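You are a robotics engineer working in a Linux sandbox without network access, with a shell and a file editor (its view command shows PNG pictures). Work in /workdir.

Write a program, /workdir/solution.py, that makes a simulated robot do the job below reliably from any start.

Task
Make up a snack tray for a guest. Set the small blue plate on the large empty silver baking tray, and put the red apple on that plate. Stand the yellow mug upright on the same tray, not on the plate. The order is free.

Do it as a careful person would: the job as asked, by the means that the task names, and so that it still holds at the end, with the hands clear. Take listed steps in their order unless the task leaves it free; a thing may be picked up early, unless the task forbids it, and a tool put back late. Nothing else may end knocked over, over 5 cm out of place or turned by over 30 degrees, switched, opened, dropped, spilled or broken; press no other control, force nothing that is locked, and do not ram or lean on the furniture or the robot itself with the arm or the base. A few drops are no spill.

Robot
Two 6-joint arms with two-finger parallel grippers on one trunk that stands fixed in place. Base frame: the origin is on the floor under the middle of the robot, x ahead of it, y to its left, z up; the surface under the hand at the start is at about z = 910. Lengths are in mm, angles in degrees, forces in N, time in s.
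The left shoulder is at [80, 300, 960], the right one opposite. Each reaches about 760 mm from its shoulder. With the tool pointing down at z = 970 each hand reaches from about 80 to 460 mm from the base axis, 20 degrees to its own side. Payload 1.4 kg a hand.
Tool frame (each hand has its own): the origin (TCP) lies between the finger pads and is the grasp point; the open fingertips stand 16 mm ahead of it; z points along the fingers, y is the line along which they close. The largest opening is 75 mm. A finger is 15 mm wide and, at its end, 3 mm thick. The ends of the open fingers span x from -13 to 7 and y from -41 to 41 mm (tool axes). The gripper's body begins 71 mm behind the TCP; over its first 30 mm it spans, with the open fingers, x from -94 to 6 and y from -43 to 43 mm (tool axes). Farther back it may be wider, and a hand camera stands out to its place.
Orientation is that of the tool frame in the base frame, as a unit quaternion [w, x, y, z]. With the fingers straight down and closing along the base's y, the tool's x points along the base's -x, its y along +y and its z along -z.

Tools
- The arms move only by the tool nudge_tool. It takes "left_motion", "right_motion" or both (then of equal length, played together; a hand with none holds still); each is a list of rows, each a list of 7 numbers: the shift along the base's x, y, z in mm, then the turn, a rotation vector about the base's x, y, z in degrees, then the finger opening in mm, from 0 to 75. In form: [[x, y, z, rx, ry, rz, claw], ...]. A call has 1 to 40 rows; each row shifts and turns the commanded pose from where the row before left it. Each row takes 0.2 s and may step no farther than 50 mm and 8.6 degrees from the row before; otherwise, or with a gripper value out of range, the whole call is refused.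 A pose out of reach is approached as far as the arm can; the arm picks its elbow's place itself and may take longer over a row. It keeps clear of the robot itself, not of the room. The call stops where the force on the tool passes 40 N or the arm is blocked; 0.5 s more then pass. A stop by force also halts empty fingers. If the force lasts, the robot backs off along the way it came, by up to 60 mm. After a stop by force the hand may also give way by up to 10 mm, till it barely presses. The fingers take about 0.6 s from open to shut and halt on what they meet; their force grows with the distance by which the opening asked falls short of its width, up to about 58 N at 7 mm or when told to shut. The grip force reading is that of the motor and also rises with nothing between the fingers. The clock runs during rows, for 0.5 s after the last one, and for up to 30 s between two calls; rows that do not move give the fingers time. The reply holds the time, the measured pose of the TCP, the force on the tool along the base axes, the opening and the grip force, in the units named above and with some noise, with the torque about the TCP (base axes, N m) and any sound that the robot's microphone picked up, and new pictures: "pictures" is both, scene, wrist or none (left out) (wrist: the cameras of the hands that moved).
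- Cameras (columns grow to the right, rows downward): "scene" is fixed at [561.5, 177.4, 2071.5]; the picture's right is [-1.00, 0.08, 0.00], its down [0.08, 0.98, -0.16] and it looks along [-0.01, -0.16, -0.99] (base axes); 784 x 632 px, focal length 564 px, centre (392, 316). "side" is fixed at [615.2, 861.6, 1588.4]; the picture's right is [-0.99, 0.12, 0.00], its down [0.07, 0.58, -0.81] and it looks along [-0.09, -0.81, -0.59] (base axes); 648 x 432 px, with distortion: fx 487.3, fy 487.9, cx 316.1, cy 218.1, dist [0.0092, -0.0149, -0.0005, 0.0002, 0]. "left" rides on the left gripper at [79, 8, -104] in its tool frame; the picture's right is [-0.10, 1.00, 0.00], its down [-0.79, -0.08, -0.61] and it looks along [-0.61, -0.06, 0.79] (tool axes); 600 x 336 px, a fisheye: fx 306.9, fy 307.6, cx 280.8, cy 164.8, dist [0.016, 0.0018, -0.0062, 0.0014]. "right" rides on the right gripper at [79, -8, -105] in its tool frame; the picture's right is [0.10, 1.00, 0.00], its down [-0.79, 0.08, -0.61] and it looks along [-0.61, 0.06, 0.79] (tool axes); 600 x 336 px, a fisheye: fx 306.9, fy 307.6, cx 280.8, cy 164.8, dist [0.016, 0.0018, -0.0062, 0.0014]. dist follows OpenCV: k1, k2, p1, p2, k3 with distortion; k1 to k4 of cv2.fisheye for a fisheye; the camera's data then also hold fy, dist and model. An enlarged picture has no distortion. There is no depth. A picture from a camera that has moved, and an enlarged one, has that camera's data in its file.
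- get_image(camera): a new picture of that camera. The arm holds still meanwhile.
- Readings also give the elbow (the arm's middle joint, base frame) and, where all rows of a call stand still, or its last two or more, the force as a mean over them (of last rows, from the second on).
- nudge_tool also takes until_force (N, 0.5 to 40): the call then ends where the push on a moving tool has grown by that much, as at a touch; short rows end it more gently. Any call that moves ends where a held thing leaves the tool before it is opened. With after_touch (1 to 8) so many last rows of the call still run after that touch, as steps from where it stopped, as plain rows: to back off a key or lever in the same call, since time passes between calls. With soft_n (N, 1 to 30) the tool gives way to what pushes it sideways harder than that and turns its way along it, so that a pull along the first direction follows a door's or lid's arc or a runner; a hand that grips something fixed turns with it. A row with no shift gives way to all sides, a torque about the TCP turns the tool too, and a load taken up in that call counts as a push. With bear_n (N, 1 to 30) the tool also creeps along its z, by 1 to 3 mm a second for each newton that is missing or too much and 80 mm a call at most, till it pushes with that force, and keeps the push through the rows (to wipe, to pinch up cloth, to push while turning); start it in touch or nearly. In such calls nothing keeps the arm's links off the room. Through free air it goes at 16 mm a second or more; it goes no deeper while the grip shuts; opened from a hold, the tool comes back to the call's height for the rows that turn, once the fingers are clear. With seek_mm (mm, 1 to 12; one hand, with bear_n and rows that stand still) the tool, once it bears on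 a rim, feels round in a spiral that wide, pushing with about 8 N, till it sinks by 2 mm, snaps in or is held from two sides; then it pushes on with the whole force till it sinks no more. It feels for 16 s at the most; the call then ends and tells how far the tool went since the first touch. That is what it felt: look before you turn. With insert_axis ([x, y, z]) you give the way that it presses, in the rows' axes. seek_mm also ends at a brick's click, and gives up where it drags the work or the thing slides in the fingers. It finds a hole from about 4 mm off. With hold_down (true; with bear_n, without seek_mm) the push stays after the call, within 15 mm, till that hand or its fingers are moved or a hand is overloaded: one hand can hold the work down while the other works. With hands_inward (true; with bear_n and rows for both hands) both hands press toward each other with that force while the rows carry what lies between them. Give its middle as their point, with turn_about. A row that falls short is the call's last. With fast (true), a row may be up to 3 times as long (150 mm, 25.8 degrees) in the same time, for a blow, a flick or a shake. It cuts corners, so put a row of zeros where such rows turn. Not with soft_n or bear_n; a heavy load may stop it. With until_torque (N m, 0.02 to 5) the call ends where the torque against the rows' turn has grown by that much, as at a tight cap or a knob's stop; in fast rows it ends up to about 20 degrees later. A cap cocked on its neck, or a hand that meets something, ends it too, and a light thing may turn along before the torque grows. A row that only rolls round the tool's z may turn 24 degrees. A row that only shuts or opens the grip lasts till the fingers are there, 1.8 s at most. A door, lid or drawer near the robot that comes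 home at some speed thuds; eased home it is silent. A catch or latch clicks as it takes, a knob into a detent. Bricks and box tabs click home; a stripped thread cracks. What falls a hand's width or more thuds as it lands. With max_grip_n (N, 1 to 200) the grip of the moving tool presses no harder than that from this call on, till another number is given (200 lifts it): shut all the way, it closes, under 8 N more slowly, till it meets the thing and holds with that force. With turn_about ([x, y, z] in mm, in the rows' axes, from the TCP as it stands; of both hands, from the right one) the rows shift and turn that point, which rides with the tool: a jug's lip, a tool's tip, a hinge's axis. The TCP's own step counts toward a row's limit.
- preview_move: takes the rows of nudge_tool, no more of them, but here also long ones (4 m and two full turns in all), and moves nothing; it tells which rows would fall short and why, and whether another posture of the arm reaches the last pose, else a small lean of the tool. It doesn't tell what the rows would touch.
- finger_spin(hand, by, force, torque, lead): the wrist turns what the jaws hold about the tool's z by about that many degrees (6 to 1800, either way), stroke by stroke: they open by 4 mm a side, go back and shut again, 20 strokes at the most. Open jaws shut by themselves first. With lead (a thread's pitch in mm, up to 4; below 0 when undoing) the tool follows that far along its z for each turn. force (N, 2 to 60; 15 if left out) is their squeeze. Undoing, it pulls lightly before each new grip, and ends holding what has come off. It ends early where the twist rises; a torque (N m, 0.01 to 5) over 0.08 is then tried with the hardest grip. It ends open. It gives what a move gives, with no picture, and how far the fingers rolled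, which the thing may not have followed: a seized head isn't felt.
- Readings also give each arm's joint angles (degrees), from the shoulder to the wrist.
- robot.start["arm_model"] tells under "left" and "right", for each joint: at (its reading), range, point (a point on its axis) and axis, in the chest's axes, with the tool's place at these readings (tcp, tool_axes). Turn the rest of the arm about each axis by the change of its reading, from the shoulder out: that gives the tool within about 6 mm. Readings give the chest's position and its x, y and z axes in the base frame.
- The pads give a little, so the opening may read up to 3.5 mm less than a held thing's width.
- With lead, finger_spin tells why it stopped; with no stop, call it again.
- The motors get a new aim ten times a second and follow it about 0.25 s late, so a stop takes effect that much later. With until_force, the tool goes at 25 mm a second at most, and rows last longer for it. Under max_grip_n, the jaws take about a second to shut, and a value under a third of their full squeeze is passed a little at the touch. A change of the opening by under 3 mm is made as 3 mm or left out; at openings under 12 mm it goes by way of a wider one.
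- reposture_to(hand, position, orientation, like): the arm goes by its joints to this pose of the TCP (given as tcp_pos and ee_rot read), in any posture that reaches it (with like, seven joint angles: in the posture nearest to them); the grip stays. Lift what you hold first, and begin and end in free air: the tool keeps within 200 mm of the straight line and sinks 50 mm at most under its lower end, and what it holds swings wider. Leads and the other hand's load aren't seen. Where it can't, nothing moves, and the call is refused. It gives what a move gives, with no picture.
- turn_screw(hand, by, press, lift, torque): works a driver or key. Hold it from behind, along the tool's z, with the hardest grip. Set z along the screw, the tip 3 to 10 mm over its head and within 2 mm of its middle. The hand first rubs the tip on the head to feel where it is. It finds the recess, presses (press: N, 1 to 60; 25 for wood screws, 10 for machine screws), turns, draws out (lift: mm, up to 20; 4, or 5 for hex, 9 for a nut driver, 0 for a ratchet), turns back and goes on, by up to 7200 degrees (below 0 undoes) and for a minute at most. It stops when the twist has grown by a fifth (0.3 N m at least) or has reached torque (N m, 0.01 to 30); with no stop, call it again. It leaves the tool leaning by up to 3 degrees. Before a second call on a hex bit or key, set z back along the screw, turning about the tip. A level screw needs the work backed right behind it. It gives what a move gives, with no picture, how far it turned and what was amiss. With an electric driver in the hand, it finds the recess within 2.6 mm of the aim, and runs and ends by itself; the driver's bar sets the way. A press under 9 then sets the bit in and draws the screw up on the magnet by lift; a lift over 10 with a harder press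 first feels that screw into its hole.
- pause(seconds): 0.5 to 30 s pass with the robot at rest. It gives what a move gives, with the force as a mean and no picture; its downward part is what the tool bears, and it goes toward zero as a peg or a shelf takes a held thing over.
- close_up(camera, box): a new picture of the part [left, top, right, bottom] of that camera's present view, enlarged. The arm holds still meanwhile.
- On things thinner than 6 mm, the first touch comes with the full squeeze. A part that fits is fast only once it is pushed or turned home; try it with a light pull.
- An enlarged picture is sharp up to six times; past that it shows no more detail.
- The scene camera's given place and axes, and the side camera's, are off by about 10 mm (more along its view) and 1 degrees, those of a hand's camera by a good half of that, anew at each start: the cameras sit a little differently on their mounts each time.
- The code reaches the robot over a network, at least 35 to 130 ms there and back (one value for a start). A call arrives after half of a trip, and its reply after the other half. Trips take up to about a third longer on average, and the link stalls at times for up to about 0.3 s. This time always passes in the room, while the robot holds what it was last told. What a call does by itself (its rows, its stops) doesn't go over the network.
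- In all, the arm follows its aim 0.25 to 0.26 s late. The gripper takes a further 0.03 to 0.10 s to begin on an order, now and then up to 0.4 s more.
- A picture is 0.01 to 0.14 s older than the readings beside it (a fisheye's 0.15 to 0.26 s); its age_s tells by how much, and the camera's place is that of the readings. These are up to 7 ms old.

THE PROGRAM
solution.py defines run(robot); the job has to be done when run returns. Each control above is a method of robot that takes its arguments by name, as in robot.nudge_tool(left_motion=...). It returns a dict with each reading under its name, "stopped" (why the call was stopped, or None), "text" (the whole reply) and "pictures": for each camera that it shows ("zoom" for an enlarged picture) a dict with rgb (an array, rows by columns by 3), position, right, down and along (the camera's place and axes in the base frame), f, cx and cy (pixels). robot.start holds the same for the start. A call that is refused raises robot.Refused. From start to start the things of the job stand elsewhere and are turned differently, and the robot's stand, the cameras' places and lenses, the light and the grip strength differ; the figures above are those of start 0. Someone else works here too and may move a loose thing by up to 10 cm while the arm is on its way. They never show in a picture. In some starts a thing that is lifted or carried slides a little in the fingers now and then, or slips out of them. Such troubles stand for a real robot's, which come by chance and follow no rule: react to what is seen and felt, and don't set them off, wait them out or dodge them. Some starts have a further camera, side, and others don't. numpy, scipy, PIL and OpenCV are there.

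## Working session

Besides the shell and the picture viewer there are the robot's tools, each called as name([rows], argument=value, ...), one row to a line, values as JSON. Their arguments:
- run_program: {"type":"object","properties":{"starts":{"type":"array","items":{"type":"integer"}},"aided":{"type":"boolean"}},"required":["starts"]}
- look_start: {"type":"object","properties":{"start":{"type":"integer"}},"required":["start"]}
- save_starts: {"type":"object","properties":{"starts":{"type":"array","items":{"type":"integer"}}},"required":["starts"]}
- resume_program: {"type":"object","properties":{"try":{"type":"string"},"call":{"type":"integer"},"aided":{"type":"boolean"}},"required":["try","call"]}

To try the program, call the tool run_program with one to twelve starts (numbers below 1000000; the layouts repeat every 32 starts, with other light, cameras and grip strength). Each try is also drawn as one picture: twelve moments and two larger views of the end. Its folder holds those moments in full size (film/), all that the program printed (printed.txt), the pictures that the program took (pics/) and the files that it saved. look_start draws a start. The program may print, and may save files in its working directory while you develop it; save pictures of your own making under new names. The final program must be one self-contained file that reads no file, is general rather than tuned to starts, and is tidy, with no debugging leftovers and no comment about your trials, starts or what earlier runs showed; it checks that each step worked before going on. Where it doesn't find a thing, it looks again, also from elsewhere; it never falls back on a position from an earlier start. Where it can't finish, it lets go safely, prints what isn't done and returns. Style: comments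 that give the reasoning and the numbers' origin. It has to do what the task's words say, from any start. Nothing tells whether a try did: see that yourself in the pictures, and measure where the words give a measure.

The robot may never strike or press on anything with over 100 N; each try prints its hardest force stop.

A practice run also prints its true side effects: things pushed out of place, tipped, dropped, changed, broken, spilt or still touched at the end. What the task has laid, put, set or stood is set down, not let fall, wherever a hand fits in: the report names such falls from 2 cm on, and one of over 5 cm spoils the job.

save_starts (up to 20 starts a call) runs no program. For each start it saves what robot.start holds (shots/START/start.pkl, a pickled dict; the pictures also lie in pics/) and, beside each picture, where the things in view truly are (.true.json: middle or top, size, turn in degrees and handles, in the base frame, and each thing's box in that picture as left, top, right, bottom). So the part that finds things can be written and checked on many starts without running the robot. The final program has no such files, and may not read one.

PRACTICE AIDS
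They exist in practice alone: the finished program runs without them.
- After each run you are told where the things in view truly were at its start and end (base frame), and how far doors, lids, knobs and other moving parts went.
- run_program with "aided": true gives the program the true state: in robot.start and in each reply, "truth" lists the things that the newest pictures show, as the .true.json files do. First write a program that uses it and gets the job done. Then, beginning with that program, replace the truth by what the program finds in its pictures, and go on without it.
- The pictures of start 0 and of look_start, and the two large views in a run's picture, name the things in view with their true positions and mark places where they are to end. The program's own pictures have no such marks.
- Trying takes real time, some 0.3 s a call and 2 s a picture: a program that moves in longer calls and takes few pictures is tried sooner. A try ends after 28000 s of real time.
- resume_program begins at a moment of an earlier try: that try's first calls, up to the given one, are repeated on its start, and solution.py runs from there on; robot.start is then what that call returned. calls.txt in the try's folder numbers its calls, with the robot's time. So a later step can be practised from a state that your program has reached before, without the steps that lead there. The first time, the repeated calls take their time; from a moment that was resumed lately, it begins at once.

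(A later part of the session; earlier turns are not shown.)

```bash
    # ---- Planning

    def spots(self, arm, shape, table):
        shoulder = (self.left if shape is PLATE else arm).linkage.foot
        return spots_for(shape, table, shoulder, self.mug_first)

    def plan(self, arm, thing, table):
        """The grasp that is best for taking a thing and setting it down, and the cost of both."""
        others = table.without(thing.shape)
        spots = self.spots(arm, thing.shape, others)
        best = (None, np.inf)
        for grasp in grasps(arm, thing, table):
            if grasp.cost < best[1]:
                cost = grasp.cost + placing(arm, Load(thing, *grasp.pose(thing)), *spots, others)[1]
                best = min(best, (grasp, cost), key=lambda option: option[1])
        return best

    def next_thing(self, todo):
        """The plate comes first, then the apple, unless the mug is in the way of the hand that takes it."""
        self.mug_first = False
        if APPLE in todo and MUG in todo:
            table = self.seen_by(self.left)
            hindered, free = (grasps(self.left, table.things[APPLE], t)[0].cost for t in (table, table.without(MUG)))
            self.mug_first = hindered > free + 0.3
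        return PLATE if PLATE in todo else MUG if self.mug_first else todo[0]

    def choose_arm(self, shape):
        """The arm on the thing's side, or the other one if that is much better placed; and its grasp."""
        options = []
        for arm in sorted((self.left, self.right), key=lambda a: apart(a.linkage.foot, self.table.things[shape].foot)):
            table = self.seen_by(arm)
            options.append((arm, *self.plan(arm, table.things[shape], table)))
            if options[-1][2] < 4:      # from about 4 on, some margin is wholly used up
                break
        return min(options, key=lambda option: option[2])[:2]

    # ---- Moving

    def park(self, arm, swing=30):
        """Folds an arm back behind the worktop's edge, swung outward, with its camera facing the worktop."""
        goal = arm.linkage.pose([swing * arm.sign, -35, 112, 70, 0, 0])
        if np.linalg.norm(arm.p - goal[0]) > 25:
            arm.follow(route(arm, goal, self.seen_by(arm)) if self.table else arm.by_joints(arm.pose, goal, 45))

    def prepare(self):
        """Parks both arms, and on the way finds out where their cameras sit."""
        for arm in (self.left, self.right):
            # A hand may begin below the worktop's edge: it goes straight up, to over the mug's height.
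            arm.follow(line(arm.pose, (np.append(arm.p[:2], max(arm.p[2], TOP + 105)), arm.R), 35))
            views = [View(self.robot.start["pictures"][arm.side]), arm.picture()]
            for swing in (30, 0, -20):      # the dark fingers need a light background in some of the pictures
                self.park(arm, swing)
                views.append(arm.picture())
                if arm.calibrate(views) > 0.4:
                    break
            self.park(arm)

    def approach(self, arm, shape, grasp):
        """Brings the hand before a thing, and plans anew with what its camera shows; returns grasp and sighting."""
        table = self.seen_by(arm)
        arm.opening = OPENINGS[shape]
        p, R = grasp.pose(table.things[shape], LOOKS[shape][0])
        arm.follow(route(arm, at_level(arm, (p, R), p[2] + 20), table))     # higher: the arm's error isn't known yet
        self.refresh()
        expected = self.seen_by(arm).things[shape]
        # A thing that lies across the tray's rim leans by up to 14 degrees.
        seen = locate(arm.look(), expected, 70, 8 if abs(table.depth(expected.foot)) < shape.radius else 2.5)
        if seen is None or not self.agrees(arm, seen):
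            raise Trouble(f"the {shape.name} is not where it was")
        table = self.seen_by(arm)
        grasp = self.plan(arm, seen, table)[0]
        arm.follow(route(arm, arm.linkage.nearest(*grasp.pose(seen, LOOKS[shape][0])), table))
        return grasp, seen

    def pick(self, arm, shape, grasp):
        """Takes a thing and lifts it a little; returns how it lies in the hand."""
        grasp, seen = self.approach(arm, shape, grasp)
        for back in LOOKS[shape]:
            arm.settle(*grasp.pose(seen, back), within=4 if back > 60 else 1.5)
            last, seen = seen, locate(arm.look(), seen, 24, 2.5)
            if seen is None or apart(seen.foot, last.foot) > 18:      # twice what two looks differ by
                raise Trouble(f"the {shape.name} has moved")
        self.agrees(arm, seen)
        arm.settle(*grasp.pose(seen, LOOKS[shape][-1]))
        arm.settle(*grasp.pose(seen), step=12, tries=2)
        load = Load(seen, *arm.pose)
        # Crockery is held off its middle and needs the full grip; 30 N is twenty times the apple's weight.
        arm.grip(0.0, max_grip_n=30 if shape is APPLE else 200)
        if not self.holds(arm, shape):
            raise Trouble(f"the {shape.name} was missed")
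        arm.relax()
        arm.settle(arm.p + 25 * UP, arm.R, within=4, step=15, tries=4)
        return self.check_load(arm, load)[0]

    def holds(self, arm, shape):
        return arm.opening == 0 and HELD_WIDTHS[shape][0] < arm.width < HELD_WIDTHS[shape][1]

    def check_load(self, arm, load):
        """Makes sure that the load is still held and sees how it lies now; returns that and the picture."""
        view = arm.look()
        if not self.holds(arm, load.shape):
            raise Trouble(f"the {load.shape.name} has slipped out")
        seen = locate(view, load.at(*arm.pose), 24, 8)
        return load if seen is None else Load(seen, *arm.pose), view

    def take_bearings(self, arm, load, view):
        """Near the tray, measures the arm's offset there and notes whether the tray or the plate has been moved."""
        held = load.at(*arm.pose)
        scene = self.refresh(load.shape)
        if load.shape is PLATE:         # it is held by its edge, so the scene camera sees it
            foot = held.foot - arm.offset
            seen = find(scene, PLATE, grid(foot - 80, foot + 80, foot[2]), FLAT, held.R, 0.6)
            if seen is not None:
                arm.offset = held.foot - seen.foot
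        elif PLATE in self.table.things:
            plate = self.seen_by(arm).things[PLATE]
            hide_load(view, held)
            # The camera's aim is off by some 3 degrees, so a plate that is farther tells nothing new.
            seen = locate(view, plate, 110, 2.5) if apart(plate.foot, view.position) < 330 else None
            if seen is not None and seen.matched > 0.65 and seen.visible > 0.45 and not self.agrees(arm, seen):
                self.table.things[PLATE] = Sighting(PLATE, np.append((seen.foot - arm.offset)[:2], plate.foot[2] - arm.offset[2]), np.eye(3))

    def deliver(self, arm, load):
        """Carries a load to its place, choosing that anew after every look, and sets it down."""
        goal, arrived = None, False
        for _ in range(12):
            table = self.seen_by(arm).without(load.shape)
            goal = placing(arm, load, *self.spots(arm, load.shape, table), table, goal)[0]
            if arrived and apart(arm.p, goal[0]) < 25 and np.linalg.norm(turn_between(arm.R, goal[1])) < 12:
                break
            path, arrived = stretch(arm, load, goal, table)
            arm.follow(path)
            load, view = self.check_load(arm, load)
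            if apart(arm.p, goal[0]) < 1.2 * STRETCH:
                self.take_bearings(arm, load, view)
        else:
            raise Trouble(f"the {load.shape.name} can't be brought to its place")
        arm.settle(*at_level(arm, goal, arm.p[2]), within=3)
        arm.settle(*at_level(arm, goal, goal[0][2] + 22), within=3)
        self.lower(arm, *goal)
        self.let_go(arm, load.shape)

    def lower(self, arm, p, R):
        """Goes down in steps of 6 mm until the load stands; p: where that is expected.

        The force readings are too rough for these light things, but the soft arm stays behind its command when
        they touch. Friction alone can hold it for two steps, so well above p it takes four to be sure.
        """
        heights, stalled = [arm.p[2]], 0
        while stalled < (2 if arm.p[2] < p[2] + 14 else 4):
            if len(heights) > 30:
                raise Trouble("nothing was felt under the load")
            arm.follow([at_level(arm, (p, R), heights[0] - 6 * len(heights))], learn=False)
            stalled = stalled + 1 if heights[-1] - arm.p[2] < 1.8 else 0
            heights.append(arm.p[2])
        arm.relax()

    def let_go(self, arm, shape):
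        """Opens the hand and draws it back."""
        arm.grip(OPENINGS[shape])
        way = way_out(shape, arm.R)
        if shape is PLATE:      # flatter at first, so that the lower finger doesn't lift the rim
            arm.follow(line(arm.pose, (arm.p + 24 * unit(way * [1, 1, 0.75]), arm.R), 10))
        arm.follow(line(arm.pose, (arm.p + 60 * way, arm.R), 15))

    def recover(self, arm, shape):
        """After a trouble, sets down what the hand may still hold and takes the arm out of the way."""
        for step in (lambda: self.holds(arm, shape) and self.lower(arm, arm.p - 60 * UP, arm.R),
                     lambda: self.let_go(arm, shape), lambda: self.park(arm)):
            try:
                step()
            except Trouble as trouble:
                print("While backing off:", trouble)

    def work(self):
        self.prepare()
        attempts = {PLATE: 0, APPLE: 0, MUG: 0}
        while True:
            self.survey()
            missing = self.missing()
            # Five attempts allow for a thing being moved, missed and dropped; the apple needs the plate in place.
            todo = [shape for shape in missing if shape in self.table.things and attempts[shape] < 5]
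            if APPLE in todo and PLATE in missing and PLATE not in todo:
                todo.remove(APPLE)
            if not todo:
                return
            shape = self.next_thing(todo)
            attempts[shape] += 1
            arm, grasp = self.choose_arm(shape)
            try:
                self.deliver(arm, self.pick(arm, shape, grasp))
                self.park(arm)
            except Trouble as trouble:
                print("Looking again:", trouble)
                self.recover(arm, shape)


def run(robot):
    job = Job(robot)
    try:
        job.work()
    except Trouble as trouble:      # only comes from looking and parking, with empty hands
        print("Giving up:", trouble)
    places = {PLATE: "the plate is not on the tray", APPLE: "the apple is not on the plate",
              MUG: "the mug does not stand on the tray"}
    missing = [places[shape] for shape in job.missing()]
    print("Not done: " + "; ".join(missing) + "." if missing else "The snack tray is made up.")
E
python3 - <<'E'
s=open('/workdir/dev/p4_vision.py').read()
s=s.replace('''    """The mug's sighting with its x along the handle, and how clearly (0 to about 1) the handle shows."""''','''    """The mug's sighting with its x along the handle."""''')
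s=s.replace("mug.matched, mug.visible), score.max()","mug.matched, mug.visible)")
s=s.replace('''    for thing in known:
        coloured &= apart(xy, thing.foot[:2]) > (100 if thing.shape is MUG else 40)''','''    for shape, radius in ((MUG, 100), (APPLE, 40)):       # the mug's rim is far above the level that is looked at
        if shape in known:
            coloured &= apart(xy, known[shape].foot[:2]) > radius''')
s=s.replace('''def find_tray(view''','''def is_dark(view, light):
    """The stone board and the robot have less than 40 % of the brightness of the wood that fills most of a picture."""
    return light < np.percentile(view.light, 70) - 0.9


def find_tray(view''')
s=s.replace("((light < np.percentile(light[shown], 70) - 0.9) | ~shown)","(is_dark(view, light) | ~shown)")
open('/workdir/dev/p4_vision.py','w').write(s)
E
cat > dev/x_dev.py <<'E'


# ---- development hooks ----
import pickle, time as _time
np.set_printoptions(precision=1, suppress=True, linewidth=170)
LF=open('log.txt','w'); LOG=[]; NV=[0]; TRUTH={}; NOW=[0]
def log(*a): print(f'{NOW[0]:.0f}',*a,file=LF,flush=True)
NAMES={'plate':'small plate','mug':'mug','apple':'eating apple','tray':'baking tray'}
def tr(shape):
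    t=TRUTH.get(NAMES[shape.name])
    return '' if not t else f"T{np.array(t['centre'])-(18*heading(t['yaw']) if shape is MUG else 0)} tilt{t['tilt']} yaw{t['yaw']:.0f}"
def snap(view,tag,*fits):
    im=view.rgb[...,::-1].copy()
    for fit in fits:
        if fit is None: continue
        pts,_=fit.shape.edges(view,fit.foot,fit.R,50)
        if fit.shape is MUG: pts=np.concatenate([pts,[(r,0,h) for r,h in HANDLE]])
        for u in view.project(fit.foot+pts@fit.R.T):
            if np.all(np.abs(u)<5000): cv2.circle(im,tuple(u.round().astype(int).tolist()),1,(0,255,0),-1)
    cv2.imwrite(f'v{NV[0]:02d}_{tag}.jpg',im); NV[0]+=1
def wrapm(cls,name,after=None,before=None):
    old=getattr(cls,name)
    def new(*a,**k):
        if before: before(*a,**k)
        r=old(*a,**k)
        if after: after(r,*a,**k)
        return r
    setattr(cls,name,new)
def _rd(r,arm,reply):
    NOW[0]=reply['time_s']
    for t in reply.get('truth',[]): TRUTH[t['name']]=t
    extra=[l for l in reply['text'].split('\n') if any(w in l for w in ('sound','stopped','reach','heard'))and not l.startswith('truth')]
    if extra: log('   TEXT',extra)
wrapm(Arm,'_read',_rd)
wrapm(Arm,'calibrate',lambda r,a,v: log('cal',a.side,round(r,2),a.mount[0]))
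LAST={}
def _look(v,a): LAST['arm']=a
wrapm(Arm,'look',_look)
def _scene(v,job,camera='scene'):
    LAST['scene']=v
    if camera!='scene': log('SIDE VIEW')
wrapm(Job,'overview',_scene)
_locate=locate
def locate(v,exp,*a):
    r=_locate(v,exp,*a); arm=LAST['arm']; snap(v,exp.shape.name,r)
    LOG.append(dict(n=NV[0]-1,shape=exp.shape.name,pic=arm.reply['pictures'][arm.side],position=v.position,axes=v.axes,hidden=v.hidden.copy(),p=arm.p,R=arm.R,width=arm.width,opening=arm.opening,foot=exp.foot,footR=exp.R,args=a,truth=dict(TRUTH),res=None if r is None else (r.foot,r.R,r.matched,r.visible)))
    if r is None: log(f' v{NV[0]-1} locate',exp.shape.name,'NONE',tr(exp.shape))
    else: log(f' v{NV[0]-1} locate',exp.shape.name,r.foot,'d',r.foot-exp.foot,'up',r.R[:2,2]*57.3,f'm{r.matched:.2f} v{r.visible:.2f}','tool',arm.R.T@(r.foot+r.R@r.shape.middle-arm.p),f'w{arm.width}',tr(exp.shape))
    return r
def desc(t): return ' '.join([f'tray {t.tray.foot} {bearing(t.tray.R[:,0]):.0f} m{t.tray.matched:.2f}',*[f'| {s.name} {x.foot} m{x.matched:.2f}'+(f' h{bearing(x.R[:,0]):.0f}' if s is MUG else '') for s,x in t.things.items()]])
def _sv(r,job,*a,**k):
    t=job.table; snap(LAST['scene'],'scene',t.tray,*t.things.values())
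    log(f'v{NV[0]-1} SURVEY',desc(t),'clutter',len(t.clutter))
wrapm(Job,'survey',_sv)
def _rf(r,job,*a):
    if desc(job.table)!=LAST['desc']:
        snap(r,'refresh',job.table.tray,*job.table.things.values()); log(f'v{NV[0]-1} CHANGED',desc(job.table))
wrapm(Job,'refresh',_rf,lambda job,*a: LAST.update(desc=desc(job.table)))
wrapm(Job,'agrees',lambda r,job,arm,seen: log('   offset',arm.offset,'' if r else 'DISAGREES'))
wrapm(Job,'take_bearings',lambda r,job,arm,*a: log('   bearings',arm.offset))
def tiltof(R): return np.degrees(np.arccos(-R[2,2])).round()
wrapm(Job,'plan',lambda g,job,arm,th,*a: log('PLAN',arm.side,th.shape.name,'mug_first',job.mug_first,'cost',round(g[0].cost,2),round(g[1],2),'tilt',tiltof(g[0].R),'yaw',round(bearing(g[0].R[:,2])),'y',g[0].R[:,1]))
wrapm(Arm,'settle',lambda r,a,p,R,**k: np.linalg.norm(a.p-p)>3.5 and log('   settle',p,'err',a.p-p,turn_between(R,a.R),'sag',a.sag))
wrapm(Arm,'grip',lambda r,a,o,**k: log('   grip',o,a.width,a.reply[a.side+'_finger_force'],a.p))
DOWN=[]
def _fol(r,a,poses,learn=True):
    if not learn: DOWN.append(round(float(a.p[2]),1))
    elif len(poses)>6: log('   move',len(poses),'to',poses[-1][0],'tilt',tiltof(a.R),'err',a.p-poses[-1][0],'zmax',max(x[0][2] for x in poses).round())
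wrapm(Arm,'follow',_fol)
wrapm(Job,'lower',lambda r,*a: (log('     down',DOWN),DOWN.clear()),lambda job,arm,p,R: log('  LOWER to',p,'tilt',tiltof(R),'yaw',round(bearing(R[:,2]))))
_init=Trouble.__init__
def _ti(self,*a): _init(self,*a); log('TROUBLE',*a)
Trouble.__init__=_ti
_run=run
def run(robot):
    try: _run(robot)
    finally: pickle.dump(LOG,open('log.pkl','wb'))
E
cat > dev/t_plan.py <<'E'
exec(open('dev/lib.py').read())
class Rb: pass
def table_of(s):
    th={t['name']:t for t in json.load(open(f'shots/{s}/pics/000_scene.true.json'))['things']}
    def S(shape,n,z):
        t=th[n]; c=np.array([*t['centre'][:2],z])
        if shape is MUG: c=c-18*heading(t['yaw'])
        return Sighting(shape,c,turn([0,0,t['yaw']]))
    g=th['granite worktop saver']['centre']; lx,ly=g[0]+198,g[1]+770
    cl=[(lx+d,ly,22,956) for d in (-30,-10,10,30)]+[(g[0]+85,g[1]+135,33,942)]
    return Table(S(TRAY,'baking tray',910),{PLATE:S(PLATE,'small plate',924),MUG:S(MUG,'mug',910),APPLE:S(APPLE,'eating apple',910)},cl)
tl=lambda R: np.degrees(np.arccos(-R[2,2])).round()
def one(s):
    rb=Rb(); rb.start=pickle.load(open(f'shots/{s}/start.pkl','rb')); job=Job(rb); job.table=table=table_of(s); t0=time.time()
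    todo=[PLATE,APPLE,MUG]; o=f'{s}'
    while todo:
        shape=job.next_thing(todo); todo.remove(shape); arm,g=job.choose_arm(shape); th=table.things[shape]; others=table.without(shape)
        p,R=g.pose(th); load=Load(th,p,R); sl=12*(shape is PLATE)
        gap=clearance(arm,p[None],R[None],OPENINGS[shape],others,sl)[0]; room=arm.linkage.solve(p,R)[1]
        goal,c=placing(arm,load,*job.spots(arm,shape,others),others); p2,R2=goal
        gap2=clearance(arm,p2[None],R2[None],OPENINGS[shape],others,sl)[0]; room2=arm.linkage.solve(p2,R2)[1]
        arm.p,arm.R=p+25*UP,R; arm.width={PLATE:4,MUG:6,APPLE:64}[shape]; hs=[]
        for k in range(10):
            path,last=stretch(arm,load,goal,others); arm.p,arm.R=path[-1]; hs.append(int(load.at(*arm.pose).foot[2]-910))
            if last: break
        new=load.at(p2,R2); table.things[shape]=Sighting(shape,new.foot,turn([0,0,bearing(new.R[:,0])]))
        o+=f' | {arm.side[0]}{shape.name[0].upper()} c{g.cost:.1f} t{tl(R):.0f} g{gap:.0f} r{room:.0f} h{max(hs)}/{len(hs)} c{c:.1f} t{tl(R2):.0f} g{gap2:.0f} r{room2:.0f} d{table.depth(new.foot)-shape.radius:.0f}'
    return o+f" sep{apart(table.things[MUG].foot,table.things[PLATE].foot)-115:.0f} {time.time()-t0:.0f}s"
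if __name__=='__main__':
    import multiprocessing as mp
    with mp.Pool(4) as P:
        for o in P.imap(one,list(map(int,sys.argv[1:]))): print(o,flush=True)
E
nproc; dev/build.sh; OMP_NUM_THREADS=1 python3 dev/t_plan.py $(seq 0 31)
```

```text
2
0 | rP c0.0 t60 g27 r32 h56/4 c0.6 t60 g16 r15 d40 | lA c0.7 t43 g9 r19 h42/2 c0.2 t49 g11 r19 d82 | lM c0.2 t34 g65 r47 h48/3 c0.2 t34 g53 r17 d45 sep33 7s
1 | rP c0.0 t60 g27 r25 h43/3 c0.0 t57 g12 r31 d40 | lA c0.3 t49 g10 r28 h44/3 c0.2 t55 g12 r59 d82 | lM c0.0 t22 g66 r26 h48/3 c0.0 t22 g55 r28 d55 sep36 6s
2 | rP c0.0 t60 g27 r32 h56/4 c0.3 t60 g8 r20 d40 | lA c0.5 t55 g13 r14 h41/3 c0.0 t55 g14 r38 d82 | lM c0.2 t34 g65 r47 h48/3 c0.2 t34 g50 r17 d45 sep33 6s
3 | rP c0.0 t60 g27 r24 h40/4 c0.0 t60 g17 r20 d40 | lA c0.4 t43 g14 r13 h41/3 c0.0 t43 g14 r36 d82 | lM c0.0 t22 g66 r30 h48/3 c0.0 t22 g59 r21 d55 sep40 6s
4 | rP c0.0 t60 g27 r31 h56/4 c0.1 t60 g13 r14 d40 | lA c0.5 t49 g14 r18 h80/3 c0.0 t49 g14 r37 d82 | lM c0.1 t30 g48 r23 h52/3 c0.0 t30 g57 r24 d45 sep37 7s
5 | rP c0.0 t60 g27 r25 h40/4 c0.3 t60 g14 r30 d40 | lM c0.4 t38 g61 r51 h52/3 c0.3 t38 g63 r14 d45 | lA c0.4 t52 g18 r42 h41/3 c0.0 t52 g16 r46 d82 sep33 8s
6 | rP c0.0 t60 g27 r27 h48/4 c0.1 t60 g12 r20 d40 | lA c0.4 t52 g16 r18 h41/2 c0.0 t52 g17 r39 d82 | lM c0.0 t22 g66 r32 h48/2 c0.0 t22 g58 r23 d45 sep36 6s
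7 | rP c0.0 t60 g27 r24 h40/4 c0.0 t60 g8 r25 d40 | lM c0.1 t26 g65 r23 h47/4 c0.0 t26 g66 r28 d65 | lA c0.4 t52 g18 r38 h41/3 c0.0 t52 g14 r50 d82 sep48 6s
8 | rP c0.0 t60 g27 r23 h56/4 c0.1 t57 g11 r31 d40 | lA c0.4 t52 g18 r24 h43/2 c0.0 t52 g19 r43 d82 | lM c0.0 t22 g66 r26 h48/3 c0.1 t22 g59 r18 d45 sep33 6s
9 | rP c0.0 t60 g27 r25 h40/4 c0.0 t60 g17 r30 d40 | lA c3.4 t64 g9 r2 h42/2 c0.3 t58 g11 r63 d82 | lM c0.1 t30 g65 r23 h68/5 c0.0 t30 g64 r25 d45 sep42 5s
10 | rP c0.0 t60 g27 r21 h43/3 c0.0 t57 g14 r31 d40 | lA c0.5 t52 g14 r35 h43/3 c0.0 t52 g14 r53 d82 | lM c0.0 t22 g66 r29 h48/2 c0.0 t22 g66 r26 d55 sep37 6s
11 | rP c0.0 t60 g27 r32 h48/4 c0.3 t60 g14 r30 d40 | lA c0.4 t52 g18 r29 h41/2 c0.0 t52 g13 r24 d82 | lM c0.1 t26 g65 r30 h47/4 c0.0 t26 g57 r16 d45 sep38 6s
12 | rP c0.0 t60 g27 r28 h56/4 c0.6 t60 g8 r25 d40 | lA c0.5 t52 g14 r38 h41/3 c0.0 t52 g19 r16 d82 | lM c0.0 t26 g65 r32 h47/3 c0.0 t26 g56 r17 d45 sep36 7s
13 | rP c0.0 t60 g27 r23 h40/4 c0.1 t60 g13 r31 d40 | lA c0.5 t52 g14 r48 h41/3 c0.0 t52 g14 r34 d82 | lM c0.1 t30 g65 r42 h48/3 c0.1 t30 g62 r21 d45 sep38 7s
14 | rP c0.0 t60 g27 r32 h56/4 c2.6 t60 g10 r30 d40 | lA c0.5 t52 g18 r42 h99/4 c1.1 t59 g13 r8 d78 | lM c0.4 t38 g64 r37 h48/2 c0.8 t38 g52 r15 d35 sep31 10s
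15 | rP c0.0 t60 g27 r17 h43/3 c0.2 t57 g12 r32 d40 | lA c0.4 t52 g18 r67 h67/3 c0.0 t52 g19 r32 d82 | lM c0.0 t22 g66 r31 h48/2 c0.0 t22 g57 r19 d45 sep36 7s
16 | rP c0.0 t60 g27 r22 h40/3 c2.3 t60 g9 r31 d40 | lA c1.8 t61 g10 r11 h41/2 c0.2 t61 g15 r13 d77 | lM c0.5 t38 g64 r44 h48/3 c0.7 t38 g51 r17 d35 sep31 8s
17 | rP c0.0 t60 g27 r31 h40/4 c0.0 t60 g17 r25 d40 | lA c0.4 t52 g18 r28 h41/2 c0.0 t52 g19 r48 d82 | lM c0.1 t30 g65 r26 h48/4 c0.0 t30 g54 r32 d45 sep35 5s
18 | rP c0.0 t60 g27 r31 h56/4 c0.1 t60 g9 r20 d40 | lM c0.1 t30 g65 r24 h48/3 c0.0 t30 g58 r21 d45 | lA c0.4 t52 g18 r31 h41/3 c0.0 t52 g12 r39 d82 sep34 6s
19 | rP c0.0 t60 g27 r21 h56/4 c1.6 t60 g17 r20 d40 | lA c0.4 t52 g18 r69 h42/3 c0.2 t58 g13 r11 d82 | lM c0.2 t34 g65 r47 h48/2 c0.3 t34 g59 r15 d45 sep28 8s
20 | rP c0.0 t60 g27 r25 h40/3 c0.3 t60 g11 r25 d40 | lA c0.4 t52 g18 r70 h41/2 c0.0 t52 g18 r27 d82 | lM c0.0 t22 g66 r28 h48/3 c0.0 t22 g53 r20 d45 sep38 7s
21 | rP c0.0 t60 g27 r24 h47/3 c0.0 t57 g9 r31 d50 | lA c1.1 t55 g8 r12 h43/3 c0.0 t55 g14 r69 d92 | lM c0.0 t22 g66 r28 h48/3 c0.0 t22 g66 r28 d55 sep38 6s
22 | rP c0.0 t60 g27 r17 h43/3 c0.3 t57 g12 r31 d40 | lA c0.4 t52 g18 r45 h43/2 c0.0 t52 g19 r31 d82 | lM c0.2 t34 g65 r46 h48/4 c0.2 t34 g51 r13 d45 sep33 6s
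23 | rP c0.0 t60 g27 r23 h40/4 c0.0 t60 g17 r14 d40 | lA c0.5 t37 g12 r14 h53/3 c0.0 t37 g14 r20 d82 | lM c0.0 t22 g66 r28 h48/3 c0.0 t22 g57 r19 d45 sep60 6s
24 | rP c0.0 t60 g27 r20 h40/4 c0.5 t60 g8 r20 d40 | lA c1.5 t55 g13 r4 h41/2 c0.0 t55 g14 r32 d82 | lM c0.2 t34 g65 r47 h48/3 c0.2 t34 g54 r15 d45 sep33 7s
25 | rP c0.0 t60 g27 r22 h40/3 c0.5 t60 g10 r25 d40 | lA c0.4 t52 g18 r33 h89/3 c0.0 t52 g14 r20 d82 | lM c0.0 t26 g65 r26 h47/2 c0.1 t26 g55 r17 d45 sep38 7s
26 | rP c0.0 t60 g27 r29 h48/4 c0.1 t60 g14 r20 d40 | lA c0.5 t52 g14 r13 h41/2 c0.0 t52 g14 r40 d82 | lM c0.0 t26 g65 r35 h47/3 c0.0 t26 g59 r17 d45 sep34 5s
27 | rP c0.0 t60 g27 r32 h40/4 c0.4 t60 g13 r20 d40 | lA c0.3 t49 g10 r30 h98/4 c0.2 t55 g12 r28 d82 | lM c0.1 t30 g65 r28 h48/2 c0.0 t30 g53 r29 d45 sep38 8s
28 | rP c0.0 t60 g27 r32 h40/4 c0.3 t60 g16 r25 d40 | lA c0.3 t43 g10 r34 h62/2 c0.2 t49 g11 r22 d82 | lM c0.0 t22 g66 r26 h48/2 c0.0 t22 g54 r17 d45 sep38 7s
29 | rP c0.0 t60 g27 r23 h40/3 c0.3 t60 g8 r20 d40 | lA c0.4 t52 g18 r54 h41/2 c0.0 t52 g19 r33 d82 | lM c0.2 t34 g65 r39 h52/4 c0.2 t34 g54 r14 d45 sep33 6s
30 | rP c0.0 t60 g27 r26 h43/3 c0.3 t57 g13 r31 d40 | lA c0.5 t52 g18 r41 h43/3 c0.0 t52 g19 r32 d82 | lM c0.1 t30 g50 r42 h48/3 c0.1 t30 g53 r19 d45 sep33 7s
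31 | rP c0.0 t60 g27 r23 h40/3 c0.9 t60 g17 r25 d40 | lA c0.5 t46 g14 r15 h42/3 c0.1 t52 g15 r14 d82 | lM c0.1 t30 g65 r39 h48/3 c0.2 t30 g55 r15 d45 sep28 4s
```

run_program(starts=[1,2,4,6,9,14,16,21], aided=true)

```text
start 1: the program ran to its end; ended at 204 s after 149 calls; force stops 0; side effects: none; picture: runs/009_start1/film.png
truly, at the start (base frame, mm): small plate middle [517.0, -316.0, 934.0], turned -127.0 degrees; baking tray middle [530.0, 84.0, 919.0], turned -5.0 degrees; eating apple middle [651.0, 392.0, 940.0], turned 123.0 degrees; mug middle [477.0, 426.0, 956.0], turned -99.0 degrees; granite worktop saver middle [580.0, -300.0, 917.0], turned -178.0 degrees; wrapped biscuit middle [663.0, -168.0, 937.0], turned -160.0 degrees; wrapped biscuit middle [665.0, -165.0, 928.0], turned -120.0 degrees; crockery cupboard left door middle [394.0, 362.0, 498.0], turned to 0.0 degrees (shut 0.0, open 100.0); crockery cupboard right door middle [394.0, -154.0, 498.0], turned to 0.0 degrees (shut 0.0, open 88.0)
truly, at the end (base frame, mm): small plate middle [566.0, 106.0, 924.0], turned -96.0 degrees; baking tray middle [530.0, 84.0, 919.0], turned -5.0 degrees; eating apple middle [570.0, 107.0, 949.0], turned 83.0 degrees; mug middle [402.0, 71.0, 960.0], turned -163.0 degrees; granite worktop saver middle [580.0, -300.0, 917.0], turned -178.0 degrees
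truly, parts that move: crockery cupboard left door turns from 0 (shut) to 100 (open) degrees: 0 at the start, 0 to 0 on the way, 0 at the end; crockery cupboard right door turns from 0 (shut) to 88 (open) degrees: 0 at the start, 0 to 0 on the way, 0 at the end
Looking again: the plate has moved
The snack tray is made up.

start 2: the program ran to its end; ended at 217 s after 141 calls; force stops 0; side effects: none; picture: runs/009_start2/film.png
truly, at the start (base frame, mm): small plate middle [571.0, -424.0, 934.0], turned -117.0 degrees; baking tray middle [580.0, 20.0, 919.0], turned -180.0 degrees; eating apple middle [713.0, 282.0, 940.0], turned 2.0 degrees; mug middle [458.0, 321.0, 956.0], turned -90.0 degrees; granite worktop saver middle [580.0, -400.0, 917.0], turned -178.0 degrees; crockery cupboard left door middle [394.0, 262.0, 498.0], turned to 0.0 degrees (shut 0.0, open 100.0); sink cupboard left door middle [132.0, -612.0, 498.0], turned to 0.0 degrees (shut 0.0, open 84.0)
truly, at the end (base frame, mm): small plate middle [515.0, 7.0, 924.0], turned -72.0 degrees; baking tray middle [580.0, 20.0, 919.0], turned 180.0 degrees; eating apple middle [525.0, 11.0, 949.0], turned -43.0 degrees; mug middle [643.0, 55.0, 960.0], turned -111.0 degrees; granite worktop saver middle [580.0, -400.0, 917.0], turned -178.0 degrees
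truly, parts that move: crockery cupboard left door turns from 0 (shut) to 100 (open) degrees: 0 at the start, 0 to 0 on the way, 0 at the end; sink cupboard left door turns from 0 (shut) to 84 (open) degrees: 0 at the start, 0 to 0 on the way, 0 at the end
Looking again: the apple has moved
The snack tray is made up.

start 4: the program ran to its end; ended at 182 s after 134 calls; force stops 0; side effects: none; picture: runs/009_start4/film.png
truly, at the start (base frame, mm): small plate middle [580.0, -427.0, 934.0], turned -141.0 degrees; baking tray middle [565.0, 60.0, 919.0], turned -1.0 degrees; eating apple middle [668.0, 354.0, 940.0], turned 100.0 degrees; mug middle [554.0, 283.0, 956.0], turned 85.0 degrees; granite worktop saver middle [580.0, -400.0, 917.0], turned -178.0 degrees; wrapped biscuit middle [663.0, -268.0, 937.0], turned -160.0 degrees; wrapped biscuit middle [665.0, -265.0, 928.0], turned -120.0 degrees; crockery cupboard left door middle [394.0, 262.0, 498.0], turned to 0.0 degrees (shut 0.0, open 100.0); crockery cupboard right door middle [394.0, -254.0, 498.0], turned to 0.0 degrees (shut 0.0, open 88.0)
truly, at the end (base frame, mm): small plate middle [592.0, 45.0, 924.0], turned -109.0 degrees; baking tray middle [565.0, 60.0, 919.0], turned -1.0 degrees; eating apple middle [606.0, 31.0, 949.0], turned 89.0 degrees; mug middle [472.0, 125.0, 960.0], turned 63.0 degrees; granite worktop saver middle [580.0, -400.0, 917.0], turned -178.0 degrees
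truly, parts that move: crockery cupboard left door turns from 0 (shut) to 100 (open) degrees: 0 at the start, 0 to 0 on the way, 0 at the end; crockery cupboard right door turns from 0 (shut) to 88 (open) degrees: 0 at the start, 0 to 0 on the way, 0 at the end
The snack tray is made up.

start 6: the program ran to its end; ended at 172 s after 127 calls; force stops 0; side effects: none; picture: runs/009_start6/film.png
truly, at the start (base frame, mm): small plate middle [479.0, -501.0, 934.0], turned 8.0 degrees; baking tray middle [538.0, 1.0, 919.0], turned 2.0 degrees; eating apple middle [688.0, 198.0, 940.0], turned -167.0 degrees; mug middle [392.0, 253.0, 956.0], turned -22.0 degrees; granite worktop saver middle [530.0, -450.0, 917.0], turned -178.0 degrees; wrapped biscuit middle [613.0, -318.0, 937.0], turned -160.0 degrees; wrapped biscuit middle [615.0, -315.0, 928.0], turned -120.0 degrees; lettuce heart middle [728.0, 320.0, 933.0], turned -180.0 degrees
truly, at the end (base frame, mm): small plate middle [583.0, 26.0, 924.0], turned 71.0 degrees; baking tray middle [538.0, 1.0, 919.0], turned 2.0 degrees; eating apple middle [588.0, 21.0, 949.0], turned 178.0 degrees; mug middle [457.0, 25.0, 960.0], turned -45.0 degrees; granite worktop saver middle [530.0, -450.0, 917.0], turned -178.0 degrees; wrapped biscuit middle [613.0, -318.0, 937.0], turned -160.0 degrees; wrapped biscuit middle [615.0, -315.0, 928.0], turned -120.0 degrees
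The snack tray is made up.

start 9: the program ran to its end; ended at 199 s after 152 calls; force stops 0; side effects: none; picture: runs/009_start9/film.png
truly, at the start (base frame, mm): small plate middle [508.0, -397.0, 934.0], turned 128.0 degrees; baking tray middle [525.0, 95.0, 919.0], turned 85.0 degrees; eating apple middle [783.0, 256.0, 940.0], turned 80.0 degrees; mug middle [553.0, 442.0, 956.0], turned 21.0 degrees; granite worktop saver middle [580.0, -350.0, 917.0], turned -178.0 degrees; crockery cupboard left door middle [394.0, 312.0, 498.0], turned to 0.0 degrees (shut 0.0, open 100.0); sink cupboard left door middle [132.0, -562.0, 498.0], turned to 0.0 degrees (shut 0.0, open 84.0)
truly, at the end (base frame, mm): small plate middle [536.0, 179.0, 924.0], turned -175.0 degrees; baking tray middle [525.0, 95.0, 919.0], turned 85.0 degrees; eating apple middle [539.0, 178.0, 949.0], turned 31.0 degrees; mug middle [498.0, 28.0, 960.0], turned -31.0 degrees; granite worktop saver middle [580.0, -350.0, 917.0], turned -178.0 degrees
truly, parts that move: crockery cupboard left door turns from 0 (shut) to 100 (open) degrees: 0 at the start, 0 to 0 on the way, 0 at the end; sink cupboard left door turns from 0 (shut) to 84 (open) degrees: 0 at the start, 0 to 0 on the way, 0 at the end
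The snack tray is made up.

start 14: the program ran to its end; ended at 269 s after 177 calls; force stops 0; side effects: none; picture: runs/009_start14/film.png
truly, at the start (base frame, mm): small plate middle [535.0, -430.0, 934.0], turned -37.0 degrees; baking tray middle [681.0, 1.0, 919.0], turned -170.0 degrees; eating apple middle [627.0, 387.0, 940.0], turned -26.0 degrees; mug middle [542.0, 274.0, 956.0], turned -173.0 degrees; granite worktop saver middle [580.0, -400.0, 917.0], turned -178.0 degrees; crockery cupboard left door middle [394.0, 262.0, 498.0], turned to 0.0 degrees (shut 0.0, open 100.0); sink cupboard left door middle [132.0, -612.0, 498.0], turned to 0.0 degrees (shut 0.0, open 84.0)
truly, at the end (base frame, mm): small plate middle [704.0, 28.0, 924.0], turned 6.0 degrees; baking tray middle [681.0, 1.0, 919.0], turned -170.0 degrees; eating apple middle [695.0, 37.0, 949.0], turned -75.0 degrees; mug middle [550.0, 45.0, 960.0], turned 146.0 degrees; granite worktop saver middle [580.0, -400.0, 917.0], turned -178.0 degrees
truly, parts that move: crockery cupboard left door turns from 0 (shut) to 100 (open) degrees: 0 at the start, 0 to 0 on the way, 0 at the end; sink cupboard left door turns from 0 (shut) to 84 (open) degrees: 0 at the start, 0 to 0 on the way, 0 at the end
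Looking again: the apple is not where it was
Not done: the mug does not stand on the tray.

start 16: the program ran to its end; ended at 183 s after 135 calls; force stops 0; side effects: none; picture: runs/009_start16/film.png
truly, at the start (base frame, mm): small plate middle [490.0, -401.0, 934.0], turned -5.0 degrees; baking tray middle [596.0, -121.0, 919.0], turned -178.0 degrees; eating apple middle [731.0, 139.0, 940.0], turned -58.0 degrees; mug middle [433.0, 325.0, 956.0], turned 134.0 degrees; granite worktop saver middle [580.0, -500.0, 917.0], turned -178.0 degrees; crockery cupboard left door middle [394.0, 162.0, 498.0], turned to 0.0 degrees (shut 0.0, open 100.0); sink cupboard left door middle [132.0, -712.0, 498.0], turned to 0.0 degrees (shut 0.0, open 84.0); wrapped biscuit middle [663.0, -368.0, 937.0], turned -160.0 degrees; wrapped biscuit middle [665.0, -365.0, 928.0], turned -120.0 degrees
truly, at the end (base frame, mm): small plate middle [618.0, -98.0, 924.0], turned 29.0 degrees; baking tray middle [596.0, -121.0, 919.0], turned -178.0 degrees; eating apple middle [623.0, -102.0, 949.0], turned -85.0 degrees; mug middle [484.0, -59.0, 960.0], turned 136.0 degrees; granite worktop saver middle [580.0, -500.0, 917.0], turned -178.0 degrees
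truly, parts that move: crockery cupboard left door turns from 0 (shut) to 100 (open) degrees: 0 at the start, 0 to 0 on the way, 0 at the end; sink cupboard left door turns from 0 (shut) to 84 (open) degrees: 0 at the start, 0 to 0 on the way, 0 at the end; crockery cupboard right door turns from 0 (shut) to 88 (open) degrees: 0 at the start, 0 to 0 on the way, 0 at the end
The snack tray is made up.

start 21: the program ran to its end; ended at 168 s after 131 calls; force stops 0; side effects: none; picture: runs/009_start21/film.png
truly, at the start (base frame, mm): small plate middle [503.0, -393.0, 934.0], turned 64.0 degrees; baking tray middle [479.0, 47.0, 919.0], turned 169.0 degrees; eating apple middle [716.0, 348.0, 940.0], turned -173.0 degrees; mug middle [461.0, 390.0, 956.0], turned -126.0 degrees; granite worktop saver middle [530.0, -350.0, 917.0], turned -178.0 degrees; teapot lid middle [578.0, -745.0, 1037.0], turned -180.0 degrees; lettuce heart middle [728.0, 420.0, 933.0], turned -180.0 degrees
truly, at the end (base frame, mm): small plate middle [536.0, 62.0, 924.0], turned 112.0 degrees; baking tray middle [479.0, 47.0, 919.0], turned 170.0 degrees; eating apple middle [534.0, 59.0, 949.0], turned 117.0 degrees; mug middle [379.0, 102.0, 960.0], turned -179.0 degrees; granite worktop saver middle [530.0, -350.0, 917.0], turned -178.0 degrees
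The snack tray is made up.
```

```bash
cd /workdir; echo ==1; sed -n '1,16p' runs/009_start1/log.txt | cut -c1-190; echo ==2; grep -v -E "^[0-9]+ +(grip|move|offset|cal)" runs/009_start2/log.txt | cut -c1-190 | sed -n '8,60p'
```

```text
==1
5    move 8 to [ 222.5  393.8 1064.3] tilt 34.0 err [ 0.4 -2.2  4.8] zmax 1064.0
6 cal left 0.81 [  75.8   10.6 -101.5]
11    move 8 to [ 222.5 -394.  1064.3] tilt 33.0 err [-0.3  1.7  2.8] zmax 1064.0
12 cal right 0.5 [  80.2   -7.5 -102.9]
12 v0 SURVEY tray [518.8  73.9 910. ] -5 m0.76 | plate [ 507.8 -323.9  924. ] m0.69 | mug [471.2 439.6 910. ] m0.94 h-95 | apple [643.7 385.9 910. ] m1.00 clutter 127
12 PLAN right plate mug_first False cost 0.0 0.05 tilt 60.0 yaw -3 y [ 0.5 -0.   0.9]
20    move 14 to [ 364.8 -311.3 1006.3] tilt 60.0 err [ 0.3 -2.1  1.7] zmax 1063.0
22  v1 locate plate [ 518.5 -311.8  897.7] d [ 10.7  12.1 -26.3] up [ 3.1 -0.8] m1.00 v0.68 tool [  8.5  -3.  179.9] w19.8 T[ 517. -316.  934.] tilt0 yaw-127
22    offset [ 10.7  12.1 -26.3] 
22 PLAN right plate mug_first False cost 0.0 0.05 tilt 60.0 yaw -1 y [ 0.5 -0.   0.9]
24    settle [ 378.7 -304.1  967.7] err [-1.4  0.1 -3.2] [-0.1  0.2 -0.1] sag [-0.1 -0.1  0.1 -0.2  0.  -0.1]
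25  v2 locate plate NONE T[ 547. -223.  934.] tilt0 yaw-127
25 TROUBLE the plate has moved
26    grip 20.0 19.8 0.1 [ 377.2 -304.   964.3]
32    move 13 to [ 222.5 -394.  1064.3] tilt 32.0 err [-0.2 -0.3 -1.7] zmax 1064.0
32 v3 SURVEY tray [518.8  74.  910. ] -5 m0.77 | plate [ 534.  -232.1  924. ] m0.64 | mug [471.2 439.6 910. ] m0.95 h-95 | apple [643.7 385.8 910. ] m1.00 clutter 127
==2
42    settle [ 505.3 -396.9  967.7] err [-1.5 -0.8 -3.3] [-0.1  0.5 -0.5] sag [ 0.1 -0.8 -1.2 -2.1  0.4  0.3]
43  v5 locate plate [ 572.3 -421.9  944.2] d [ 1.3 -2.3  0.1] up [-0.1 -1. ] m1.00 v0.63 tool [-8.2 31.6 64.1] w3.6 T[ 570. -427.  958.] tilt2 yaw-119
47  v6 locate plate [ 543.5 -313.8  933.1] d [ 0.6 -3.5 -0.5] up [-1.1 -1. ] m0.88 v0.66 tool [-11.8  31.2  64.9] w3.6 T[ 542. -316.  948.] tilt2 yaw-107
50  v7 locate plate [ 566.2 -193.8  942.7] d [ 0.6 -0.3 -0.2] up [-0.3 -1.2] m0.93 v0.67 tool [-12.3  31.2  65.4] w3.6 T[ 564. -195.  958.] tilt2 yaw-95
54  v8 locate plate [589.8 -71.8 950.6] d [ 2.   2.8 -0.2] up [-0.4  0.1] m0.93 v0.67 tool [-10.3  32.6  68.1] w3.6 T[586. -75. 965.] tilt1 yaw-83
54    bearings [13.2 11.1 -4.9]
59  v9 locate plate [603.7  42.6 946.1] d [-0.8  1.   0.3] up [ 0. -0.] m0.95 v0.66 tool [-9.  32.9 67.8] w3.6 T[602.  38. 959.] tilt1 yaw-72
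59    bearings [10.9 12.5 -4.9]
61   LOWER to [535.3   8.9 932.2] tilt 60.0 yaw 32
67      down [949.2, 943.2, 937.3, 934.2, 933.0, 932.2]
75 v10 SURVEY tray [571.7  10.7 910. ] -1 m0.82 | plate [507.7   0.5 914. ] m0.94 | mug [454.3 333.9 910. ] m0.83 h-90 | apple [706.6 275.4 910. ] m0.90 clutter 154
75 PLAN left apple mug_first False cost 0.74 0.78 tilt 52.0 yaw 18 y [-0.4  0.9 -0.1]
89  v11 locate apple [740.3 292.6 910.8] d [33.7 17.2  0.8] up [ 0. -0.] m0.76 v1.00 tool [-12.2   0.4 128.2] w74.9 T[713. 282. 940.] tilt0 yaw2
89 PLAN left apple mug_first False cost 1.56 1.67 tilt 58.0 yaw 9 y [-0.3  0.9 -0.3]
93    settle [660.5 280.4 995.6] err [-0.5  0.5 -3.8] [-0.1  0.5  0.1] sag [-0.1 -0.6 -0.2 -0.1  0.1 -0.1]
94  v12 locate apple [722.4 285.3 915.9] d [-17.9  -7.3   5.1] up [ 0. -0.] m0.81 v1.00 tool [ 6.7 -3.8 77.1] w74.9 T[713. 282. 940.] tilt0 yaw2
94 TROUBLE the apple has moved
100 v13 SURVEY tray [571.7  10.4 910. ] -1 m0.83 | plate [507.7   0.5 914. ] m0.96 | mug [454.3 332.7 910. ] m0.77 h-90 | apple [706.7 275.2 910. ] m0.94 clutter 149
100 PLAN left apple mug_first False cost 1.56 1.68 tilt 58.0 yaw 9 y [-0.3  0.9 -0.3]
112  v14 locate apple [717.6 280.7 921.3] d [-22.8 -11.7  10.5] up [0. 0.] m0.64 v0.78 tool [27.5 -1.4 83.2] w74.9 T[713. 282. 940.] tilt0 yaw2
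112 PLAN left apple mug_first False cost 0.7 0.72 tilt 55.0 yaw 8 y [-0.   1.   0.1]
118  v15 locate apple [721.2 280.1 917. ] d [ 3.6 -0.6 -4.2] up [-0. -0.] m0.76 v1.00 tool [-1.9 -1.1 94.3] w74.9 T[713. 282. 940.] tilt0 yaw2
121  v16 locate apple [721.  280.5 915.5] d [-0.2  0.4 -1.5] up [-0. -0.] m0.97 v1.00 tool [ 1.6 -0.2 54.3] w74.9 T[713. 282. 940.] tilt0 yaw2
123  v17 locate apple [718.8 282.5 915.2] d [-2.2  2.  -0.3] up [-0. -0.] m0.89 v1.00 tool [ 2.   2.  26.9] w74.9 T[714. 281. 940.] tilt0 yaw-1
133  v18 locate apple [717.6 281.1 942.1] d [ 0.8 -1.  -0.2] up [0.8 0.2] m0.92 v0.69 tool [-0.1 -1.4  6.4] w62.9 T[711. 281. 966.] tilt2 yaw0
136  v19 locate apple [649.7 192.9 935.5] d [-2.3  0.2  0.7] up [ 0.9 -0.1] m0.89 v0.69 tool [ 0.6 -1.6  4.1] w62.9 T[646. 198. 958.] tilt2 yaw-15
140  v20 locate apple [584.3  97.2 952.6] d [-0.1 -1.4 -0.8] up [ 0.2 -0.1] m0.77 v0.69 tool [ 0.8 -3.   4.9] w62.4 T[582. 105. 975.] tilt6 yaw-30
140  v21 locate plate [522.2  -0.6 917.8] d [ 2.3 -8.4 -1.3] up [-1.4  1. ] m0.97 v0.68 tool [  28.8 -124.3   17.2] w62.4 T[515.   8. 924.] tilt0 yaw-72
140    bearings [14.5 -1.1  3.8]
145  v22 locate apple [527.8  -4.  955.3] d [ 6.1 -5.1  2.4] up [-0.1 -0.3] m0.87 v0.68 tool [-5.5 -1.8 10. ] w62.4 T[522.  11. 974.] tilt6 yaw-46
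145  v23 locate plate [516.5   0.1 920.9] d [-5.7  0.6  3. ] up [-2.8  1.5] m1.00 v0.43 tool [ 38.4 -14.3  27. ] w62.4 T[515.   8. 924.] tilt0 yaw-72
145    bearings [14.5 -1.1  3.8]
150   LOWER to [518.    6.5 956.7] tilt 49.0 yaw -40
155      down [970.9, 966.2, 960.4, 960.7, 960.2]
162 v24 SURVEY tray [571.5  10.8 910. ] -1 m0.82 | plate [507.4   0.8 914. ] m0.89 | mug [453.2 336.2 910. ] m0.81 h-90 | apple [516.8   7.6 919. ] m1.00 clutter 156
162 PLAN left mug mug_first False cost 1.28 2.9 tilt 54.0 yaw 5 y [-0.1  1.   0. ]
171  v25 locate mug [465.  342.9 917.1] d [-2.6  7.8  3.3] up [-1.7 -1.7] m0.89 v0.72 tool [ 72.5 -31.9  95.9] w40.1 T[458. 339. 956.] tilt0 yaw-90
171 PLAN left mug mug_first False cost 1.28 2.76 tilt 54.0 yaw 6 y [-0.1  1.   0. ]
177  v26 locate mug [468.3 342.9 917. ] d [ 3.3 -0.  -0.1] up [-2.1 -1.3] m0.80 v0.75 tool [ 59.3 -36.3  91.4] w40.1 T[458. 339. 956.] tilt0 yaw-90
179  v27 locate mug [466.9 340.4 916.3] d [-1.4 -2.5 -0.7] up [-1.6 -1.2] m0.70 v0.81 tool [ 46.  -40.4  54. ] w40.1 T[458. 339. 956.] tilt0 yaw-90
188  v28 locate mug [467.7 343.7 945.3] d [2.7 3.1 4. ] up [-6.8  1.9] m0.60 v0.53 tool [ 22.8 -32.5  14.3] w12.0 T[457.4 343.  981. ] tilt1 yaw-88
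192  v29 locate mug [530.7 250.2 950.5] d [-0.3 -0.4  0.5] up [-7.4  2.3] m0.68 v0.52 tool [ 22.8 -32.5  13.5] w11.8 T[520.9 253.9 985. ] tilt1 yaw-96
196  v30 locate mug [592.3 156.8 968.4] d [-0.4  0.7 -0.1] up [-6.2  1.9] m0.64 v0.52 tool [ 23.1 -32.2  13.3] w11.8 T[ 583.4  162.5 1002. ] tilt2 yaw-104
196  v31 locate plate NONE T[515.   7. 924.] tilt0 yaw-72
196    bearings [13.7  4.2  6.3]
200  v32 locate mug [649.2  66.2 966.7] d [ 0.  -0.5  0.2] up [-5.7  1.4] m0.66 v0.53 tool [ 22.9 -32.5  13.2] w11.8 T[640.7  73.7 998. ] tilt4 yaw-112
200  v33 locate plate NONE T[515.   7. 924.] tilt0 yaw-72
200    bearings [13.7  4.2  6.3]
204   LOWER to [663.1  93.6 998.1] tilt 54.0 yaw -15
210      down [1014.6, 1008.8, 1004.8, 1004.5, 1003.7]
217 v34 SURVEY tray [571.6  11.6 910. ] -1 m0.86 | plate [507.5   0.6 914. ] m0.89 | mug [641.2  68.8 914. ] m0.85 h-110 | apple [516.9   7.6 919. ] m1.00 clutter 154
```

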